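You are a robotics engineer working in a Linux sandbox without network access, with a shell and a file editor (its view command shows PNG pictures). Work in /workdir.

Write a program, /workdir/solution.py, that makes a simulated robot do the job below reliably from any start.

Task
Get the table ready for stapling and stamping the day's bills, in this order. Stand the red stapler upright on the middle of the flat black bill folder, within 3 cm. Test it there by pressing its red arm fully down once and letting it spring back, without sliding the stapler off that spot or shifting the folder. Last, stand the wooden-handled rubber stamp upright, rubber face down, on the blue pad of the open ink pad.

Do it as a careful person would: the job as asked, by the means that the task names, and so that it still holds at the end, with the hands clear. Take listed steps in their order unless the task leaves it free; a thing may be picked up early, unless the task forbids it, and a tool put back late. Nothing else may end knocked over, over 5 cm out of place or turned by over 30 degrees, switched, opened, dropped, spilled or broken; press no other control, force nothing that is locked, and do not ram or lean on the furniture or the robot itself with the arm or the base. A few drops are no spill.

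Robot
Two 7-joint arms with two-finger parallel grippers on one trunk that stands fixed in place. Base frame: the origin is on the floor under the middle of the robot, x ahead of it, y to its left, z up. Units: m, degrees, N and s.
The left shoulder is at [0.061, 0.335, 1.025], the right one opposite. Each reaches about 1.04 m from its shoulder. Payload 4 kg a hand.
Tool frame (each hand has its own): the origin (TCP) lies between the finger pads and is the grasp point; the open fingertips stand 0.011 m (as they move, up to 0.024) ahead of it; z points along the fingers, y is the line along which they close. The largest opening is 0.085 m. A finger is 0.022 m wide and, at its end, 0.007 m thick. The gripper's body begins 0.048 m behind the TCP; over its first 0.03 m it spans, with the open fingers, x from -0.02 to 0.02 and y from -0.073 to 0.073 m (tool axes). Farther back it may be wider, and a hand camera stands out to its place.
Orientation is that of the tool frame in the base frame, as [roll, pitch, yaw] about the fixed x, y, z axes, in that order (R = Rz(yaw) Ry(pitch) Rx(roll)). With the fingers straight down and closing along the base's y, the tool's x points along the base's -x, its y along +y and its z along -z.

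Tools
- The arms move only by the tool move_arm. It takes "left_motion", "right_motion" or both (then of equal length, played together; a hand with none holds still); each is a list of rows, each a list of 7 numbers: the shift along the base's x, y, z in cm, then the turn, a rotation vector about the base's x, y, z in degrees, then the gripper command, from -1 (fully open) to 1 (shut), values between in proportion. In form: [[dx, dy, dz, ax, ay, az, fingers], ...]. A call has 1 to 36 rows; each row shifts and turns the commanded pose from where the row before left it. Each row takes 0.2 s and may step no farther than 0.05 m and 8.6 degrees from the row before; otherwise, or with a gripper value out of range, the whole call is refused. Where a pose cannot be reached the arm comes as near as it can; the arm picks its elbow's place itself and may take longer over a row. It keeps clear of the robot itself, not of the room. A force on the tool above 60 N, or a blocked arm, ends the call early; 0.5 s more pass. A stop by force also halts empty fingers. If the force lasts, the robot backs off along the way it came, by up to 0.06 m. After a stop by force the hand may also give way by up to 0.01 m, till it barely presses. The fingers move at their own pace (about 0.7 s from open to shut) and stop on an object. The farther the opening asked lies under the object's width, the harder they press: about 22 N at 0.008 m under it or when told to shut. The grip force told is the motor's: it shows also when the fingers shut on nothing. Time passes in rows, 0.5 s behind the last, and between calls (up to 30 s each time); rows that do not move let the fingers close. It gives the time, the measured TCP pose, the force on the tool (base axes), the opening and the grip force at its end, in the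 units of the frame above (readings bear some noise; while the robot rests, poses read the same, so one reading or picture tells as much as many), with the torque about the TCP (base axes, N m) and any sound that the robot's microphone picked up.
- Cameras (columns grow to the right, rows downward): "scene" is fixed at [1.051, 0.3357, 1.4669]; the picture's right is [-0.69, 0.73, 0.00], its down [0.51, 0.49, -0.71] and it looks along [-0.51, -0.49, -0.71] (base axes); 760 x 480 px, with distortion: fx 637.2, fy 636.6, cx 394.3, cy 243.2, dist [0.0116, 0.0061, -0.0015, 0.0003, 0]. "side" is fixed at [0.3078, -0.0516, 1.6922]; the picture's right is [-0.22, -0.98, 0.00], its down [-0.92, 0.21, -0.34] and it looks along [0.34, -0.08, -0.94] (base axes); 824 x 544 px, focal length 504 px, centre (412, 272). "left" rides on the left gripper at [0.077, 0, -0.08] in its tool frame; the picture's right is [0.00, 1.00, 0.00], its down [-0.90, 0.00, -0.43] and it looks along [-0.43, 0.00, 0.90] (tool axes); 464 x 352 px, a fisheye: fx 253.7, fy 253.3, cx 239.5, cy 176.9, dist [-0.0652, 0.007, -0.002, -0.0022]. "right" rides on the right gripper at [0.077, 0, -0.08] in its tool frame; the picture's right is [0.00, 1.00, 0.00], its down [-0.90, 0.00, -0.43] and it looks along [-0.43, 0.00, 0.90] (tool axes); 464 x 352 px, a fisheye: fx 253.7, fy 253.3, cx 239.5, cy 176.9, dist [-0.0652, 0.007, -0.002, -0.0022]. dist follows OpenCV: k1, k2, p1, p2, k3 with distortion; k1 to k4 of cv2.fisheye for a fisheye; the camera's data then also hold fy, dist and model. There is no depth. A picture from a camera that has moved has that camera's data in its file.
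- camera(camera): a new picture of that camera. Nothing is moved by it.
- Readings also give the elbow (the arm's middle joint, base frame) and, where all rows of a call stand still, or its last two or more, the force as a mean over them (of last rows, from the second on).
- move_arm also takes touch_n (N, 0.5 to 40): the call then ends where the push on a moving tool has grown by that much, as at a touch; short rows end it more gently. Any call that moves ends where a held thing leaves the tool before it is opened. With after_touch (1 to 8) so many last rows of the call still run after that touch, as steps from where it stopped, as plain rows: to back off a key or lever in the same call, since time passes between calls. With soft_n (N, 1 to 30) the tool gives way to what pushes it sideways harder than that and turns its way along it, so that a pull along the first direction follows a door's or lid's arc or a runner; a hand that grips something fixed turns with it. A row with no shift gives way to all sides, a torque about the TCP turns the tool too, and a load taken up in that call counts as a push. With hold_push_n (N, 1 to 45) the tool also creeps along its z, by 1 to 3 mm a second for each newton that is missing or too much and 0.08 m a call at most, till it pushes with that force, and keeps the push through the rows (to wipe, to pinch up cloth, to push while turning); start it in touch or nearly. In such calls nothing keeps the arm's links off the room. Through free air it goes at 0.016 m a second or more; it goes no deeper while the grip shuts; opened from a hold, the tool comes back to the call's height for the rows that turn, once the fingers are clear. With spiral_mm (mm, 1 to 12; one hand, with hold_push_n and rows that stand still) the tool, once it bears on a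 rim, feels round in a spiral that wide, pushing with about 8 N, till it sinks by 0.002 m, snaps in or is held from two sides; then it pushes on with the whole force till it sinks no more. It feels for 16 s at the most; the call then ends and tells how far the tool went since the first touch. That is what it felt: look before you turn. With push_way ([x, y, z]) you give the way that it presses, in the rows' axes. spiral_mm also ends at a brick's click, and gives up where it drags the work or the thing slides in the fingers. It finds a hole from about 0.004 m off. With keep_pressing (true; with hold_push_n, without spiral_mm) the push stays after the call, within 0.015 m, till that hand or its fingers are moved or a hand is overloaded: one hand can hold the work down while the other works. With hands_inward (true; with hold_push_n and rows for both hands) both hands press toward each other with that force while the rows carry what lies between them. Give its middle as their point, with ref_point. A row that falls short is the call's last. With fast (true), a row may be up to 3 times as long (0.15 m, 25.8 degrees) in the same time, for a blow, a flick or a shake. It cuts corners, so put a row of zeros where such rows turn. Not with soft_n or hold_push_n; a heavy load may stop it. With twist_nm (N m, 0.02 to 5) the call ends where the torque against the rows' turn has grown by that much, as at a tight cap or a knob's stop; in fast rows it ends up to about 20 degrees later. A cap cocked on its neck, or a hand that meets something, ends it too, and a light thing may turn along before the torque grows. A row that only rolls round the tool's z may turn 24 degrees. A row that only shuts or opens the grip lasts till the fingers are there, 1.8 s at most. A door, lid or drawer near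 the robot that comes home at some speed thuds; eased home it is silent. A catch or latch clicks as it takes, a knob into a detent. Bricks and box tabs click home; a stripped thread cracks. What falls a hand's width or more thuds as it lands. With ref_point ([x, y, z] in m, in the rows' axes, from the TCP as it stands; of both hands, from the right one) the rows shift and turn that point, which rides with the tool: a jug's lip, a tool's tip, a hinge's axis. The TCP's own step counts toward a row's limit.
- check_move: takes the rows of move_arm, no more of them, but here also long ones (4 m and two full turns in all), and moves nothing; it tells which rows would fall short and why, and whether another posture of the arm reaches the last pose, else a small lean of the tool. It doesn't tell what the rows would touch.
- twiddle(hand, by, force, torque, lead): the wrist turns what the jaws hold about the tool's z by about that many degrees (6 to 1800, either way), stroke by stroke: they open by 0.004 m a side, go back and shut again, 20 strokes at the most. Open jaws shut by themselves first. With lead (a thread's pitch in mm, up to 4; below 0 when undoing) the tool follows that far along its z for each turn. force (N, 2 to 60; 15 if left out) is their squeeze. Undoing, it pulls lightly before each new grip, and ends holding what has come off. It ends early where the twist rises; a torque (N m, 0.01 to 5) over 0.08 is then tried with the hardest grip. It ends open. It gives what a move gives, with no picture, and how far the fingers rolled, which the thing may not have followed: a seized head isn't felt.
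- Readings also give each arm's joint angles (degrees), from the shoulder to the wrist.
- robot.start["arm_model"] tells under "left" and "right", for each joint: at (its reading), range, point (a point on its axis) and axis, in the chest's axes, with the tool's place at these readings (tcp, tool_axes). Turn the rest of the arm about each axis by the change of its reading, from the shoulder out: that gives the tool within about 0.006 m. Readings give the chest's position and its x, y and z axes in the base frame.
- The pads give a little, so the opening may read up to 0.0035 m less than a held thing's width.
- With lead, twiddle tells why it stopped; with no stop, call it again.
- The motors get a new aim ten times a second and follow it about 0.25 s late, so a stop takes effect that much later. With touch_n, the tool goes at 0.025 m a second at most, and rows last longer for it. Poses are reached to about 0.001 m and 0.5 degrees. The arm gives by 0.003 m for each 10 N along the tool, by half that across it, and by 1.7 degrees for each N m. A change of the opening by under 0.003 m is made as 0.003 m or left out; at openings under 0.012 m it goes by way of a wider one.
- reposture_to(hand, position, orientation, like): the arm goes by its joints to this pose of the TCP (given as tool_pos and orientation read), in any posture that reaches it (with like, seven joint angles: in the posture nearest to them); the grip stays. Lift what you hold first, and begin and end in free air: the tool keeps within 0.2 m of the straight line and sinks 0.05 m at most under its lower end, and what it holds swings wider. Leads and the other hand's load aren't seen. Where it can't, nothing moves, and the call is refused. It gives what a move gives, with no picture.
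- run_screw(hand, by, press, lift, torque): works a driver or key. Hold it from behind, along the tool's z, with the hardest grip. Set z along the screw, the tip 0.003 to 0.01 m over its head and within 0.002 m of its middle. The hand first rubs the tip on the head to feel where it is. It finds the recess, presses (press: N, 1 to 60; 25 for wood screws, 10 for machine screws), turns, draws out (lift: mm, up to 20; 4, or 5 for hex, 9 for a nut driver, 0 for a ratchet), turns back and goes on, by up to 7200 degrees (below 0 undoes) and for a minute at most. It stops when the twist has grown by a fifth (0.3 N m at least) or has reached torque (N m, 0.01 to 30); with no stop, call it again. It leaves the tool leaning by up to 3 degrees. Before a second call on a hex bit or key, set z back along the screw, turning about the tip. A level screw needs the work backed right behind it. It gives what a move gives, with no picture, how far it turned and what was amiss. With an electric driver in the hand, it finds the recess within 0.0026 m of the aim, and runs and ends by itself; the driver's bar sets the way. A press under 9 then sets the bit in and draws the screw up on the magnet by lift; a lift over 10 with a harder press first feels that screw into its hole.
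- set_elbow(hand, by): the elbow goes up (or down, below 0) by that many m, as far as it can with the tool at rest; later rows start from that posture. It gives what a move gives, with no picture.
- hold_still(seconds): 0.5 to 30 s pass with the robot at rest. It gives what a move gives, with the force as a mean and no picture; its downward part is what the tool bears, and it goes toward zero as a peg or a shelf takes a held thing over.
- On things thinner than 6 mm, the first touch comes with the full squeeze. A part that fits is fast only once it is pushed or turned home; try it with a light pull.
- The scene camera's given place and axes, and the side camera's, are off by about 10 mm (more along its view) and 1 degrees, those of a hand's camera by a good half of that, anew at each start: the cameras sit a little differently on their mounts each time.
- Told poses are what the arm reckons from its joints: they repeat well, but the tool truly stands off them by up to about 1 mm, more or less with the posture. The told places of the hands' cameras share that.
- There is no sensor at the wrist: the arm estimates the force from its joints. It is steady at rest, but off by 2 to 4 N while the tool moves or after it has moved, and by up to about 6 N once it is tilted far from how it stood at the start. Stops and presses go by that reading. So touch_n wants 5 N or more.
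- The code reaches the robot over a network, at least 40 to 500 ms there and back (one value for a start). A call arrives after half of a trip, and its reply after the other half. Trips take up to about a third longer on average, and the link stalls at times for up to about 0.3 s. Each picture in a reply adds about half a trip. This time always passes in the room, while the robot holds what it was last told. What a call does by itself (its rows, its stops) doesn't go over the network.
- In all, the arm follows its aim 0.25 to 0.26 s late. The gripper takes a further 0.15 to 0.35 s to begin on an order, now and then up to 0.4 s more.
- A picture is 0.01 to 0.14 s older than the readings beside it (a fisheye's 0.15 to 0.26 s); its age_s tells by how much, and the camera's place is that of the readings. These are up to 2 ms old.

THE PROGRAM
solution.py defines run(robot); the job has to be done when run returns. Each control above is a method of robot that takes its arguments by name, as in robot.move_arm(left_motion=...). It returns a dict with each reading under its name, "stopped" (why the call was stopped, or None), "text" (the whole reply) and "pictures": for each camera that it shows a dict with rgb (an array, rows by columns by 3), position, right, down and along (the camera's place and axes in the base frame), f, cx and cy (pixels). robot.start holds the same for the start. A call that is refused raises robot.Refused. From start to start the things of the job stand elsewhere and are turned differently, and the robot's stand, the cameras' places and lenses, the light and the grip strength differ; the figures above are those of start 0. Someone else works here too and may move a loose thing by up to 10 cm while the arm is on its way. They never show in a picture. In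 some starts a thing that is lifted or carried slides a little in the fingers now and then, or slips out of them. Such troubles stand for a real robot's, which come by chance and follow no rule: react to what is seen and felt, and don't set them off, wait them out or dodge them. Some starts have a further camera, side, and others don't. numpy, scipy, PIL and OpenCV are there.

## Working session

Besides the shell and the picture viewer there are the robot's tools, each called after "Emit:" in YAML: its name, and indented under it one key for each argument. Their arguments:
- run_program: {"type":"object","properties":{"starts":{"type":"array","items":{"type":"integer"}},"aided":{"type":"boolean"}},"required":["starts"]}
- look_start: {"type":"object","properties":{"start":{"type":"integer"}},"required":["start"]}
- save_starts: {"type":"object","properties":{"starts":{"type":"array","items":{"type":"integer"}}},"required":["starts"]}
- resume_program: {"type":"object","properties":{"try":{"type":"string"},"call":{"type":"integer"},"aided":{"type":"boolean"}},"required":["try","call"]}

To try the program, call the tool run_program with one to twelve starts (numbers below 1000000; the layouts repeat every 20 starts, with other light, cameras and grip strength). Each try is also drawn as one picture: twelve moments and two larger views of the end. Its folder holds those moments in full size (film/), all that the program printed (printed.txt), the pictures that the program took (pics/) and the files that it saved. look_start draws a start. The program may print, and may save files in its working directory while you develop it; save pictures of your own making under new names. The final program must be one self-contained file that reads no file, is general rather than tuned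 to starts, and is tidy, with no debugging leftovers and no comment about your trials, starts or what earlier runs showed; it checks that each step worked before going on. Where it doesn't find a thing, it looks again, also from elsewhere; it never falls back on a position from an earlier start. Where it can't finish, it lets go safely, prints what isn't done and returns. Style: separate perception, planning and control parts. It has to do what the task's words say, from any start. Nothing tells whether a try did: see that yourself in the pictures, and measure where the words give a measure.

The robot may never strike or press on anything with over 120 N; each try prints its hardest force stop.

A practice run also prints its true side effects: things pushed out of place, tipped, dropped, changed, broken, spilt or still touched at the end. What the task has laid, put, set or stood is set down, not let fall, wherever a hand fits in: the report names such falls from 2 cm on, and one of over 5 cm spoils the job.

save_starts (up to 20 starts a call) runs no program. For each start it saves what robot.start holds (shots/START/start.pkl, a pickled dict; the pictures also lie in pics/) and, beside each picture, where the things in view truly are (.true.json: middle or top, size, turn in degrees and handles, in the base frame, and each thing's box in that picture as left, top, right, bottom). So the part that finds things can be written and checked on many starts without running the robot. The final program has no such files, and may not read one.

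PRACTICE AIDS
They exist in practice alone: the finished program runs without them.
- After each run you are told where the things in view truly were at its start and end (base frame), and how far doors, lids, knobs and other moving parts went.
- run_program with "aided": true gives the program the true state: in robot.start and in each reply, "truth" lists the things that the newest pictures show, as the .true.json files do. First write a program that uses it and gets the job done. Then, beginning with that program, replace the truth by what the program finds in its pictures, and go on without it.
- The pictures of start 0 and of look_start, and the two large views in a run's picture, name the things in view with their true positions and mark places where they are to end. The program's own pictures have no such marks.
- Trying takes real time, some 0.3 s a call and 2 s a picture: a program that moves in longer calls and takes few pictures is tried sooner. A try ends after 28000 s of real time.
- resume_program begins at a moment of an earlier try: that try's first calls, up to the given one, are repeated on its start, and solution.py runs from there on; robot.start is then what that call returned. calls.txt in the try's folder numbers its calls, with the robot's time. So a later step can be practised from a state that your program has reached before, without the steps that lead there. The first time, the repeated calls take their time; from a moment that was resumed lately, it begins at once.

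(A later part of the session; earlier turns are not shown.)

```bash
cd /workdir && ls && cat build.sh && wc -l src/* dev/* && cat src/a_geometry.py src/b_shapes.py
```

```text
build.sh
dev
explib.py
lib.py
mont.py
my
pics
runs
shots
solution.py
src
start0
tab.py
#!/bin/bash
# ./build.sh -> lib.py ; ./build.sh debug -> solution.py with the debugging appendix ; ./build.sh final -> solution.py
cd /workdir; cat src/*.py > lib.py
[ "$1" = debug ] && cat lib.py dev/debug_tail.py > solution.py
[ "$1" = final ] && cp lib.py solution.py
exit 0
  113 src/a_geometry.py
  125 src/b_shapes.py
  428 src/c_perception.py
  408 src/d_planning.py
  127 src/e_control.py
  290 src/f_job.py
   25 dev/colours.py
    7 dev/common.py
   60 dev/debug_tail.py
   29 dev/iktest.py
   15 dev/layouts.py
  110 dev/shape.py
   19 dev/show_false.py
   29 dev/test_detect.py
   44 dev/test_plan.py
   21 dev/test_survey.py
 1850 total
"""Get a table ready for stapling and stamping bills.

The stapler is stood on the middle of the bill folder and pressed once, then the
rubber stamp is stood on the blue ink pad.

The file has five parts: geometry, the shapes of the things, perception, planning
and control, followed by the job itself.  Lengths are in metres, angles in degrees
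unless a name says otherwise, and a pose is a 4 x 4 matrix in the base frame.
"""
from dataclasses import dataclass, field
from itertools import product
from typing import Callable

import cv2
import numpy as np
from scipy import ndimage
from scipy.optimize import least_squares
from scipy.spatial.transform import Rotation


# =============================================================================
# Geometry
# =============================================================================

def shift(x=0.0, y=0.0, z=0.0):
    pose = np.eye(4)
    pose[:3, 3] = x, y, z
    return pose


def spin(rotvec):
    """Pose that turns by a rotation vector given in radians."""
    pose = np.eye(4)
    pose[:3, :3] = cv2.Rodrigues(np.asarray(rotvec, float))[0]
    return pose


def turn(axis, degrees):
    return spin(np.eye(3)["xyz".index(axis)] * np.radians(degrees))


def rotvec_between(start, end):
    """Rotation vector (radians, base axes) that turns one pose into another."""
    return Rotation.from_matrix(end[:3, :3] @ start[:3, :3].T).as_rotvec()


def swing(start, end):
    """The angle between the orientations of two poses, or of arrays of them."""
    trace = (start[..., :3, :3] * end[..., :3, :3]).sum(axis=(-2, -1))
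    return np.degrees(np.arccos(np.clip((trace - 1) / 2, -1, 1)))


def turned_about(pose, rotation, point):
    return shift(*point) @ rotation @ shift(*-np.asarray(point)) @ pose


def apply(pose, points):
    return np.asarray(points) @ pose[:3, :3].T + pose[:3, 3]


def unit(vectors):
    return vectors / (np.linalg.norm(vectors, axis=-1, keepdims=True) + 1e-12)


def heading(pose):
    """Direction of the pose's x axis, seen from above."""
    return np.degrees(np.arctan2(pose[1, 0], pose[0, 0]))


def wrap(degrees, period=360.0):
    return (degrees + period / 2) % period - period / 2


def apart(first, second):
    """Level distance between two poses."""
    return float(np.linalg.norm(first[:2, 3] - second[:2, 3]))


@dataclass
class Box:
    """A cuboid, with the pose of its middle, its half sizes and the radius of its edges."""
    pose: np.ndarray
    half: np.ndarray
    rounding: float = 0.0

    @classmethod
    def spanning(cls, xs, ys, zs, rounding=0.0):
        ends = np.array([xs, ys, zs], float)
        return cls(shift(*ends.mean(axis=1)), np.ptp(ends, axis=1) / 2, rounding)

    def moved(self, pose):
        return Box(pose @ self.pose, self.half, self.rounding)

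    def corners(self):
        return apply(self.pose, np.array(list(product((-1, 1), repeat=3))) * self.half)

    def local(self, points):
        return (points - self.pose[:3, 3]) @ self.pose[:3, :3]

    def distance(self, points):
        """Signed distance of points from the surface."""
        beyond = np.abs(self.local(points)) - self.half + self.rounding
        return np.linalg.norm(np.maximum(beyond, 0), axis=-1) + np.minimum(beyond.max(axis=-1), 0) - self.rounding

    def hides(self, eye, points):
        """Whether the box lies between the eye and each point."""
        start = self.local(eye)
        way = self.local(points) - start + 1e-12
        near, far = (-self.half - start) / way, (self.half - start) / way
        enter, leave = np.minimum(near, far).max(axis=-1), np.maximum(near, far).min(axis=-1)
        return (enter < leave) & (enter < 0.98) & (leave > 0)


# =============================================================================
# The things: shapes and colours.  Each has its origin under its middle.
# =============================================================================

TABLE_HEIGHT = 0.75
SAFE_HEIGHT = TABLE_HEIGHT + 0.37       # a hand up here is above everything on the table
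WORK_AREA = Box.spanning((0.15, 1.15), (-0.65, 0.65), (TABLE_HEIGHT, TABLE_HEIGHT))

FOLDER_THICKNESS = 0.012
PAD_HEIGHT = 0.014
STAPLER_WIDTH = 0.038
STAPLER_HINGE = np.array([-0.059, 0.0, 0.024])
STAPLER_PRESS_SPOT = np.array([0.050, 0.0, 0.057])
STAPLER_STROKE = 9.0
KNOB_MIDDLE = np.array([0.0, 0.0, 0.060])
KNOB_WIDTH = 0.032


def redness(r, g, b):
    return (r - g - np.abs(g - b) - 25) / 55


def blueness(r, g, b):
    return (b - (r + g) / 2 - 25) / 45


def woodiness(r, g, b):
    warmth = np.log((r + 10) / (b + 10))
    hue = (g - b) / np.maximum(r - b, 5)
    orange = np.clip((hue - 0.18) / 0.17, 0, 1) * np.clip((1.0 - hue) / 0.15, 0, 1) * np.clip((r - 35) / 30, 0, 1)
    tinted = np.minimum((np.log((r + 10) / (g + 10)) - 0.08) / 0.2 * np.clip((r - 45) / 30, 0, 1), 1)
    by_blue = ndimage.uniform_filter(ndimage.maximum_filter(np.clip(blueness(r, g, b), 0, 1), 31), 5)
    # Wood turns lilac where it mirrors the blue pad.
    return ndimage.grey_closing(np.maximum((warmth * orange - 0.27) / 0.40, (tinted + 0.2) * by_blue - 0.2), 5)


def blackness(r, g, b):
    return np.log(150 / (np.maximum(r, g) + 2 * np.maximum(r - b - 10, 0) + 10)) / 0.8


def leafiness(r, g, b):
    return ndimage.gaussian_filter((np.minimum(g - b, 3 * (g - r)) / (g + 25) - 0.08) / 0.25, 1.5)


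def tin_greenness(r, g, b):
    return (np.minimum(g - r, 2 * (b - r) + 12) / (g + 20) - 0.04) / 0.14 * np.clip((g - b + 2) / 6, 0, 1)


def lathed(profile, sides=20):
    """Vertices of a round body from (radius, height) pairs."""
    around = np.linspace(0, 2 * np.pi, sides, endpoint=False)
    return np.array([(r * np.cos(a), r * np.sin(a), z) for r, z in profile for a in around])


def arched(sections):
    """Vertices of a shell from (x, half width, lower edge, crest) cross-sections."""
    over = np.linspace(0, np.pi, 11)
    across, up = np.sign(np.cos(over)) * np.abs(np.cos(over)) ** 0.39, np.abs(np.sin(over)) ** 0.39
    return np.array([(x, half * y, low + (top - low) * z) for x, half, low, top in sections for y, z in zip(across, up)])


@dataclass(eq=False)
class Kind:
    name: str
    colour: Callable        # picture channels -> about 1 on the thing, 0 beside it
    parts: list             # vertices of the convex parts that have this colour
    bulk: list              # boxes that enclose the whole thing
    grain: float            # cell size for searching it
    period: float           # the turn about z after which it looks the same
    fallen: list = field(default_factory=list)      # ways it can lie when tipped over
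    crisp: bool = True      # whether its outline is sharp enough to be traced


STAPLER = Kind(
    "stapler", redness,
    parts=[arched([(-0.0718, 0.0101, 0.0264, 0.0386), (-0.0678, 0.0163, 0.0284, 0.0403),
                   (-0.0518, 0.0170, 0.0310, 0.0442), (-0.0268, 0.0176, 0.0362, 0.0502),
                   (-0.0018, 0.0177, 0.0402, 0.0547), (0.0231, 0.0177, 0.0428, 0.0572),
                   (0.0481, 0.0170, 0.0449, 0.0569), (0.0601, 0.0158, 0.0454, 0.0566),
                   (0.0661, 0.0116, 0.0430, 0.0550), (0.0691, 0.0055, 0.0425, 0.0523)])],
    bulk=[Box.spanning((-0.075, 0.075), (-0.019, 0.019), (0, 0.057))],
    grain=0.003, period=360,
    fallen=[shift(z=0.019) @ turn("x", side * 92) @ shift(z=-0.02) for side in (1, -1)])
STAMP = Kind(
    "stamp", woodiness,
    parts=[Box.spanning((-0.0305, 0.0305), (-0.0146, 0.0146), (0.003, 0.0145)).corners(),
           lathed([(0.008, 0.014), (0.0073, 0.036)]),
           lathed([(0.007, 0.034), (0.0133, 0.050), (0.0158, 0.056), (0.0157, 0.062),
                   (0.0138, 0.068), (0.0080, 0.073), (0.0020, 0.0758)])],
    bulk=[Box.spanning((-0.031, 0.031), (-0.016, 0.016), (0, 0.018)),
          Box.spanning((-0.015, 0.015), (-0.015, 0.015), (0.018, 0.078))],
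    grain=0.002, period=180,
    fallen=[shift(z=0.016) @ turn("x", side * 90) @ shift(z=-0.03) for side in (1, -1)])
FOLDER = Kind(
    "bill folder", blackness,
    parts=[Box.spanning((-0.0797, 0.0797), (-0.118, 0.118), (0, FOLDER_THICKNESS)).corners()],
    bulk=[Box.spanning((-0.08, 0.08), (-0.12, 0.12), (0, FOLDER_THICKNESS))],
    grain=0.005, period=180)
PAD = Kind(
    "ink pad", blueness,
    parts=[Box.spanning((-0.05, 0.05), (-0.031, 0.031), (0.0125, 0.013)).corners()],
    bulk=[Box.spanning((-0.055, 0.055), (-0.108, 0.108), (0, 0.012)),      # the lid may lie on either side
          Box.spanning((-0.055, 0.055), (-0.036, 0.036), (0, 0.016))],
    grain=0.003, period=180)
TREE = Kind(
    "potted tree", leafiness,
    parts=[lathed([(0.075 * np.cos(a), 0.21 + 0.075 * np.sin(a)) for a in np.linspace(-1.4, 1.4, 7)], 12)],
    bulk=[Box.spanning((-0.08, 0.08), (-0.08, 0.08), (0.13, 0.295), rounding=0.07),
          Box.spanning((-0.055, 0.055), (-0.055, 0.055), (-0.04, 0.125), rounding=0.04)],
    grain=0.006, period=10, crisp=False)
DISPENSER = Kind(
    "napkin dispenser", tin_greenness,
    parts=[Box.spanning((-0.047, 0.047), (-0.04, 0.04), (0.115, 0.135)).corners()],
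    bulk=[Box.spanning((-0.055, 0.055), (-0.055, 0.055), (-0.01, 0.14), rounding=0.01)],
    grain=0.004, period=180, crisp=False)

JOB_KINDS = (STAPLER, FOLDER, STAMP, PAD)
KINDS = JOB_KINDS + (TREE, DISPENSER)


def fingertip_reach(opening):
    """How far the fingertips stand ahead of the TCP."""
    return np.interp(opening, (0, 0.02, 0.04, 0.06, 0.085), (0.0245, 0.0242, 0.0225, 0.019, 0.011))
```

```bash
cd /workdir && cat src/c_perception.py
```

```text
# =============================================================================
# Perception
# =============================================================================

class View:
    """One picture and its camera.  `mount` holds the camera's offset and tilt on its mount."""

    def __init__(self, picture, mount=None, tool=None, opening=0.085):
        self.rgb = cv2.GaussianBlur(np.asarray(picture["rgb"], np.float32), (0, 0), 0.6)
        self.told_place = np.asarray(picture["position"], float)
        self.told_axes = Rotation.from_matrix([picture["right"], picture["down"], picture["along"]]).as_matrix()
        self.focal = np.array([picture["f"], picture.get("fy", picture["f"])], float)
        self.centre = np.array([picture["cx"], picture["cy"]], float)
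        self.distortion = np.r_[np.asarray(picture.get("dist", ()), float), np.zeros(5)][:5]
        self.fisheye = picture.get("model") == "fisheye"
        self.mount = np.zeros(6) if mount is None else mount
        self.tool = tool
        self.gripper = [] if tool is None else [box.moved(tool) for box in self._gripper_boxes(opening)]
        self._colours = {}

    @staticmethod
    def _gripper_boxes(opening):
        inner, tip = opening / 2 - 0.003, fingertip_reach(opening) + 0.005
        boxes = [Box.spanning((-0.035, 0.035), (-0.05, 0.05), (-0.12, -0.052))]
        for side in (1, -1):
            boxes.append(Box.spanning((-0.014, 0.014), (side * inner, side * (inner + 0.016)), (-0.03, tip)))
            boxes.append(Box.spanning((-0.022, 0.022), (side * inner * 0.7, side * 0.08), (-0.08, tip - 0.038)))
        return boxes

    @property
    def eye(self):
        return self.told_place + self.mount[:3] @ self.told_axes

    def colour(self, kind):
        if kind not in self._colours:
            self._colours[kind] = kind.colour(*self.rgb.transpose(2, 0, 1)).astype(np.float32)
        return self._colours[kind]

    def _rays(self, points):
        return (points - self.eye) @ self.told_axes.T @ spin(self.mount[3:])[:3, :3]

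    def project(self, points):
        ray, k = self._rays(points), self.distortion
        if self.fisheye:
            off_axis = np.minimum(np.arctan2(np.hypot(ray[..., 0], ray[..., 1]), ray[..., 2]), 1.4)
            radius = off_axis * np.polyval([*k[3::-1], 1], off_axis ** 2)
            return unit(ray[..., :2]) * radius[..., None] * self.focal + self.centre
        x, y = (np.clip(ray[..., i] / np.maximum(ray[..., 2], 1e-3), -2, 2) for i in (0, 1))
        r2 = x * x + y * y
        gain = np.polyval([k[4], k[1], k[0], 1], r2)
        return np.stack([x * gain + 2 * k[2] * x * y + k[3] * (r2 + 2 * x * x),
                         y * gain + 2 * k[3] * x * y + k[2] * (r2 + 2 * y * y)], axis=-1) * self.focal + self.centre

    def sees(self, points, blockers=()):
        """Whether each point lies in the picture, with neither the gripper nor a blocker before it."""
        pixels = self.project(points)
        seen = ((pixels > 3) & (pixels < np.array(self.rgb.shape[1::-1]) - 4)).all(axis=-1)
        if self.fisheye:
            seen &= np.linalg.norm(pixels - self.centre, axis=-1) < 0.95 * self.focal[0]
        for box in (*self.gripper, *blockers):
            seen[seen] = ~box.hides(self.eye, points[seen])
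        return seen

    def is_close_to(self, point):
        """Whether the camera looks down on a point from near enough to measure it well."""
        ray = self.eye - point
        return np.linalg.norm(ray) < min(0.38, 1.5 * ray[2])

    def sample(self, kind, pixels):
        pixels = pixels.astype(np.float32)
        return cv2.remap(self.colour(kind), pixels[..., 0], pixels[..., 1], cv2.INTER_LINEAR,
                         borderMode=cv2.BORDER_REPLICATE)


@dataclass(eq=False)
class Thing:
    """A thing at a place, with how well the picture bears that out."""
    kind: Kind
    pose: np.ndarray
    fit: float = 0.0        # share of its visible outline that lies on an edge of its colour
    shown: float = 0.0      # share of its outline that is visible
    match: float = 0.0      # how well its colour fills the outline and no more, up to 1
    views: list = field(default_factory=list)       # hand pictures that show it at this place

    @property
    def upright(self):
        return self.pose[2, 2] > np.cos(np.radians(20))

    def boxes(self):
        return [box.moved(self.pose) for box in self.kind.bulk]


def outline(view, kind, pose, samples=140):
    """Points on a thing's silhouette (in its own frame) and their outward directions in the picture."""
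    parts = [apply(pose, part) - view.eye for part in kind.parts]
    ahead = unit(unit(np.concatenate(parts)).mean(axis=0))
    across = unit(np.cross(ahead, np.eye(3)[np.argmin(np.abs(ahead))]))
    plane = np.array([across, np.cross(ahead, across)])

    def flat(rays):
        return rays @ plane.T / np.maximum(rays @ ahead, 1e-3)[:, None]

    rims = [part[cv2.convexHull(flat(part).astype(np.float32), returnPoints=False)[:, 0]] for part in parts]
    rims = [np.vstack([rim, rim[:1]]) for rim in rims]
    lengths = [np.linalg.norm(np.diff(rim, axis=0), axis=1) for rim in rims]
    normals = [unit(np.diff(flat(rim), axis=0)) @ [[0, -1], [1, 0]] for rim in rims]
    spacing = sum(length.sum() for length in lengths) / samples
    points, outward = [], []
    for i, (rim, length) in enumerate(zip(rims, lengths)):
        ends = np.r_[0, np.cumsum(length)]
        along = np.arange(spacing / 2, ends[-1], spacing)
        edge = np.searchsorted(ends, along) - 1
        rays = rim[edge] + ((along - ends[edge]) / length[edge])[:, None] * (rim[edge + 1] - rim[edge])
        free = np.ones(len(rays), bool)
        for j in set(range(len(rims))) - {i}:
            free &= (((flat(rays)[:, None] - flat(rims[j])[:-1]) * normals[j]).sum(axis=-1) > 0).any(axis=1)
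        points.append(rays[free] + view.eye)
        outward.append(normals[i][edge][free] @ plane)
    points, outward = np.concatenate(points), np.concatenate(outward)
    return apply(np.linalg.inv(pose), points), unit(view.project(points + 1e-4 * outward) - view.project(points))


@dataclass
class Edges:
    """Where the edges of a thing's colour lie along its expected outline."""
    view: View
    points: np.ndarray      # in the thing's frame
    pixels: np.ndarray
    normals: np.ndarray
    fit: float
    shown: float

    def errors(self, pose):
        return ((self.view.project(apply(pose, self.points)) - self.pixels) * self.normals).sum(axis=1)


def trace_edges(view, kind, pose, reach, blockers=()):
    """Look for the edge of the thing's colour within `reach` metres of its outline."""
    points, normals = outline(view, kind, pose)
    placed = apply(pose, points)
    seen = view.sees(placed, blockers)
    if seen.sum() < 12:
        return Edges(view, points[:0], normals[:0], normals[:0], 0.0, 0.0)
    points, normals, placed = points[seen], normals[seen], placed[seen]
    per_metre = view.focal[0] / np.median(np.linalg.norm(placed - view.eye, axis=1))
    span = max(reach * per_metre, 2.5)
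    steps = np.arange(-span - 3, span + 3, 0.25)
    expected = view.project(placed)
    profiles = view.sample(kind, expected[:, None] + steps[:, None] * normals[:, None])
    drop = -ndimage.gaussian_filter1d(profiles, 3.5, axis=1, order=1) * 4
    peaks = (drop >= np.roll(drop, 1, axis=1)) & (drop >= np.roll(drop, -1, axis=1)) & (np.abs(steps) <= span)
    drop = np.where(peaks, drop * (1 - 0.4 * (steps / span) ** 2), 0)
    found, offset = drop.max(axis=1) > 0.05, steps[drop.argmax(axis=1)]
    fit = np.mean(found * np.exp(-0.5 * (offset / (0.7 + 0.0004 * per_metre)) ** 2))
    pixels = expected + offset[:, None] * normals
    return Edges(view, points[found], pixels[found], normals[found], float(fit), float(seen.mean()))


def softened(errors, scale):
    """Errors rescaled so that least squares pays little heed to those far above `scale`."""
    return np.sign(errors) * scale * np.sqrt(np.log1p((errors / scale) ** 2))


def slid(pose, change):
    """A pose slid level by change[:2] and turned about the vertical by change[2] radians."""
    return shift(*change[:2]) @ turned_about(pose, spin([0, 0, change[2]]), pose[:3, 3])


def settle(views, thing, blockers=(), move=slid, spread=(0.03, 0.03, 0.5), reaches=(0.009, 0.006, 0.003, 0.002)):
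    """Fit a thing's outline to some pictures.  It may move by `move`, each way by about `spread`."""
    spread, change = np.asarray(spread), np.zeros(len(spread))
    for reach in reaches:
        traced = [trace_edges(view, thing.kind, move(thing.pose, change), reach, blockers) for view in views]
        if sum(len(edges.points) for edges in traced) < 12:
            break

        def errors(values):
            pose = move(thing.pose, values)
            return np.r_[softened(np.concatenate([edges.errors(pose) for edges in traced]), 350 * reach), values / spread]

        change = least_squares(errors, change, x_scale=spread, max_nfev=6).x
    pose = move(thing.pose, change)
    traced = [trace_edges(view, thing.kind, pose, 0.002, blockers) for view in views]
    shown = np.array([edges.shown for edges in traced])
    return Thing(thing.kind, pose, shown @ [edges.fit for edges in traced] / (shown.sum() + 1e-9), shown.max(), thing.match)


class TopView:
    """How much a level patch at a kind's height has that kind's colour: -1 to 1, and 0 where hidden."""

    def __init__(self, view, kind, area, level, blockers):
        self.view, self.kind, self.level = view, kind, level
        vertices = np.concatenate(kind.parts)
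        self.size = np.ptp(vertices, axis=0)
        self.height = level + (vertices[:, 2].min() + vertices[:, 2].max()) / 2
        self.border = int(1.5 * self.size.max() / kind.grain)
        self.origin = area.pose[:2, 3] - area.half[:2] - self.border * kind.grain
        counts = (2 * area.half[:2] / kind.grain).astype(int) + 2 * self.border + 1
        cells = np.moveaxis(np.indices(counts), 0, -1) * kind.grain + self.origin
        points = np.dstack([cells, np.full(counts, self.height)])
        colour = 2 * np.clip(view.sample(kind, view.project(points)), 0, 1) - 1
        self.seen = view.sees(points, blockers)
        self.colour = (colour * self.seen).astype(np.float32)

    def blobs(self, count):
        """Places of the strongest patches of about the kind's size."""
        width = self.size[:2].min() / self.kind.grain
        colour = (self.colour + 1) * self.seen
        blob = cv2.GaussianBlur(colour, (0, 0), 0.3 * width) - 0.7 * cv2.GaussianBlur(colour, (0, 0), 0.9 * width)
        peaks = (blob == ndimage.maximum_filter(blob, int(width) + 1)) & (blob > 0.15)
        cells = np.argwhere(peaks[self.border:-self.border, self.border:-self.border]) + self.border
        return cells[np.argsort(-blob[tuple(cells.T)])[:count]] * self.kind.grain + self.origin

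    def best_shift(self, pose, reach, rest):
        """Slide a silhouette to where the colour fills it best.  Gives the match and the pose there."""
        grain, eye = self.kind.grain, self.view.eye
        shadows = []
        for part in self.kind.parts:
            rays = apply(pose @ rest, part) - eye
            shadow = eye[:2] + rays[:, :2] * (self.height - eye[2]) / np.minimum(rays[:, 2:], -0.02)
            shadows.append((shadow - self.origin) / grain)
        rim, slack = 5, int(reach / grain)
        low = np.concatenate(shadows).min(axis=0).astype(int) - rim
        high = np.concatenate(shadows).max(axis=0).astype(int) + rim + 2
        if (low < slack).any() or (high + slack > self.colour.shape).any():
            return -1.0, pose
        inside = np.zeros(high - low, np.uint8)
        for shadow in shadows:
            cv2.fillConvexPoly(inside, cv2.convexHull(np.int32((shadow - low)[:, ::-1] * 16)), 1, shift=4)
        ring = cv2.dilate(inside, np.ones((3, 3)), iterations=rim - 1) - inside
        pattern = (inside / inside.sum() - ring / ring.sum()).astype(np.float32) / 2
        patch = self.colour[low[0] - slack:high[0] + slack, low[1] - slack:high[1] + slack]
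        scores = cv2.matchTemplate(patch, pattern, cv2.TM_CCORR)
        best = np.array(np.unravel_index(scores.argmax(), scores.shape))
        return float(scores.max()), shift(*(best - slack) * grain) @ pose

    def guesses(self, rests):
        """The likeliest poses for each patch of colour, way of resting and half turn."""
        for place, rest in product(self.blobs(5), rests):
            for first in np.arange(0, self.kind.period, 180):
                yaws = np.arange(first, min(first + 180, self.kind.period), 10)
                pose = shift(*place, self.level)
                for reach in (0.4 * self.size.max(), 0.15 * self.size.max()):
                    tries = [self.best_shift(shift(*pose[:3, 3]) @ turn("z", yaw), reach, rest) for yaw in yaws]
                    match, pose = max(tries, key=lambda attempt: attempt[0])
                    if match < 0.15:
                        break
                else:
                    yield Thing(self.kind, pose @ rest, match=match)


def merit(thing):
    return thing.match + thing.fit * min(1.0, 0.4 + thing.shown)


def nudged(pose, change, pivot):
    """A pose shifted by change[:3] and turned about a point by the rotation vector change[3:]."""
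    return shift(*change[:3]) @ turned_about(pose, spin(change[3:]), pivot)


def calibrate(mount, things, tool_views):
    """Adjust a hand camera's mount so that its pictures of the same resting things agree."""
    seen = [(thing, [view for view in thing.views if view in tool_views]) for thing in things]
    seen = [(thing, views) for thing, views in seen if views]
    spread = np.r_[[0.004] * 3, [0.007] * 3, [0.03, 0.03, 0.3] * len(seen)]
    change = np.r_[mount, np.zeros(3 * len(seen))]

    def poses(values):
        return [slid(thing.pose, part) for (thing, _), part in zip(seen, values[6:].reshape(-1, 3))]

    for reach in (0.012, 0.006, 0.003, 0.002):
        traced = [[trace_edges(view, thing.kind, pose, reach) for view in views]
                  for (thing, views), pose in zip(seen, poses(change))]

        def errors(values):
            mount[:] = values[:6]
            found = [edges.errors(pose) for group, pose in zip(traced, poses(values)) for edges in group]
            return np.r_[0.3 * softened(np.concatenate(found), 300 * reach), values / spread]

        change = least_squares(errors, change, x_scale=spread, max_nfev=5).x
        mount[:] = change[:6]
    for (thing, _), pose in zip(seen, poses(change)):
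        thing.pose = pose


class Scene:
    """What is known of the things on the table and of the hand cameras' mounts."""

    def __init__(self):
        self.things = {}
        self.mounts = {side: np.zeros(6) for side in ("left", "right")}
        self._looks = {side: [] for side in self.mounts}
        self._placings = []

    def boxes(self, without=()):
        return [box for kind, thing in self.things.items() if kind not in without for box in thing.boxes()]

    def footprints(self):
        """Points of the table on which things have been seen."""
        things = [thing for thing in (*self._placings, *self.things.values()) if thing.pose[2, 3] < TABLE_HEIGHT + 0.015]
        return np.concatenate([apply(thing.pose, np.concatenate(thing.kind.parts) * (1 if thing.kind.crisp else 0.5))
                               for thing in things])

    def blockers(self, kind):
        """Boxes that may hide a part of this kind of thing."""
        return self.boxes(without=(kind, FOLDER, PAD, TREE))

    def level_under(self, kind, point):
        """Height of what a thing of this kind would rest on at a point."""
        for base, height in ((FOLDER, FOLDER_THICKNESS), (PAD, PAD_HEIGHT)):
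            if kind in (STAPLER, STAMP) and base in self.things:
                top = self.things[base].boxes()[-1]
                if (np.abs(top.local(point)) < top.half)[:2].all():
                    return TABLE_HEIGHT + height
        return TABLE_HEIGHT

    def search(self, view, kind, area=WORK_AREA, tipped=False):
        """The places within an area where a picture may show a kind of thing, best first."""
        blockers = self.blockers(kind)
        rests = [np.eye(4)] + (kind.fallen if tipped else [])
        level = self.level_under(kind, area.pose[:3, 3]) if area is not WORK_AREA else TABLE_HEIGHT
        top_view = TopView(view, kind, area, level, blockers)
        guesses = sorted(top_view.guesses(rests), key=lambda guess: -guess.match)
        if not kind.crisp:
            return guesses
        guesses = [guess for guess in guesses[:10] if guess.match > guesses[0].match - 0.25]
        for guess in guesses:
            ray = np.r_[guess.pose[:2, 3], top_view.height] - view.eye
            guess.pose = shift(*ray * (self.level_under(kind, guess.pose[:3, 3]) - level) / ray[2]) @ guess.pose
        return sorted((settle([view], guess, blockers) for guess in guesses), key=merit, reverse=True)

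    def survey(self, views, kinds, tipped=False):
        """Find things anywhere on the table, trusting places on which several pictures agree."""
        for kind in kinds:
            self.things.pop(kind, None)
            found = [[thing for thing in self.search(view, kind, tipped=tipped) if self._has_room(thing)]
                     for view in views]
            doubt = 0.9 if kind.crisp else 0.2
            best_vote = 0.35 if kind.crisp else 0.15
            for candidate in (thing for things in found for thing in things):
                near = [[thing for thing in things if apart(thing.pose, candidate.pose) < 0.06] for things in found]
                voters = [things[0] for things in near if things and merit(things[0]) > doubt]
                weights = np.array([merit(thing) - doubt for thing in voters])
                if weights.sum() > best_vote:
                    best_vote, pose = weights.sum(), voters[weights.argmax()].pose.copy()
                    pose[:2, 3] = np.average([thing.pose[:2, 3] for thing in voters], axis=0, weights=weights)
                    self.things[kind] = Thing(kind, pose)

    def _has_room(self, thing):
        tall = [other for other in self.things.values() if not other.kind.crisp]
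        return all(apart(thing.pose, other.pose) > 0.06 for other in tall)

    def seen_from_two_sides(self, thing, side):
        headings = [heading(view.tool) for view in thing.views if view.mount is self.mounts[side]]
        return any(abs(wrap(first - second)) > 60 for first, second in product(headings, headings))

    def update(self, view, side, held=None, tipped=()):
        """Take in a hand's picture.  Gives for each kind whether it is seen from close by (True) or is gone (False)."""
        trusted = any(self.seen_from_two_sides(thing, side) for thing in self._placings)
        verdicts = {kind: self._follow(view, kind, trusted, kind in tipped) for kind in list(self.things) if kind is not held}
        if held is None:
            self._looks[side] = self._looks[side][:4] + self._looks[side][4:][-3:] + [view]
            calibrate(self.mounts[side], self._placings, self._looks[side])
            for thing in [thing for kind, thing in self.things.items() if verdicts[kind] and kind.crisp]:
                self._refine(thing, view, side)
        return verdicts

    def _refine(self, thing, view, side):
        blockers = self.blockers(thing.kind)
        if thing.kind.period == 360 and thing.upright and self.seen_from_two_sides(thing, side):
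            # One picture hardly tells the nose from the tail; pictures from two sides do.
            ways = [Thing(thing.kind, thing.pose @ turn("z", angle)) for angle in (0, 180)]
            thing.pose = max((settle(thing.views[-4:], way, blockers) for way in ways), key=lambda way: way.fit).pose
        fresh = settle([view], thing, blockers, reaches=(0.004, 0.002))
        thing.pose, thing.fit, thing.shown = fresh.pose, fresh.fit, fresh.shown

    def _follow(self, view, kind, trusted, tipped):
        """Check a thing's place against a picture, and follow the thing if it has moved."""
        known, blockers = self.things[kind], self.blockers(kind)
        close = view.is_close_to(known.pose[:3, 3])
        if trace_edges(view, kind, known.pose, 0.002, blockers).shown < (0.12 if close and kind.crisp else 0.8):
            return None
        thing = settle([view], known, blockers) if kind.crisp else Thing(kind, known.pose)
        if thing.fit < (0.75 if close and thing.shown > 0.85 else 0.55):
            area = Box(shift(*known.pose[:3, 3]), np.array([0.13, 0.13, 0]))
            found = next(filter(self._credible, self.search(view, kind, area, tipped or not known.upright)), None)
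            if found and (found.fit > thing.fit + 0.1 or not kind.crisp):
                thing = found
            elif thing.fit < 0.4:
                return False if close else None
        if kind.period == 180 and thing.upright and abs(wrap(heading(thing.pose) - heading(known.pose))) > 90:
            thing.pose = thing.pose @ turn("z", 180)
        moved = apart(thing.pose, known.pose) > (0.006 if trusted and close else 0.025)
        if kind.crisp and (not close or thing.shown < 0.3):
            if moved and thing.fit > 0.6 and thing.shown > 0.3:
                self.things[kind] = Thing(kind, thing.pose)
            return None
        if known in self._placings and not moved and swing(known.pose, thing.pose) < 10:
            known.pose, known.fit, known.shown = thing.pose, thing.fit, thing.shown
            thing = known
        elif kind.crisp:
            self._placings.append(thing)
        if thing.shown > 0.5:
            thing.views.append(view)
        self.things[kind] = thing
        return True

    def _credible(self, thing):
        if not thing.kind.crisp:
            return thing.match > 0.6
        return thing.shown > 0.25 and thing.match > 0.2 and thing.fit > 0.3 and merit(thing) > 0.6 + 0.3 * thing.shown

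    def find_in_hand(self, view, kind, expected):
        """Where a held thing is now, given that it may have slid and swung between the pads."""
        pivot, closing_axis = view.tool[:3, 3], view.tool[:3, 1]
        spread = (0.004, 0.004, 0.006, 0.12, 0.12, 0.12)
        best = None
        for sunk, swung in product((0, 0.01), (0, -15, 15, -30, 30)):
            start = nudged(expected, np.r_[0, 0, -sunk, np.radians(swung) * closing_axis], pivot)
            thing = settle([view], Thing(kind, start), move=lambda pose, change: nudged(pose, change, pivot),
                           spread=spread, reaches=(0.008, 0.006, 0.004, 0.002, 0.001))
            if best is None or thing.fit > best.fit + 0.03:
                best = thing
            if best.fit > 0.7:
                break
        return best
```

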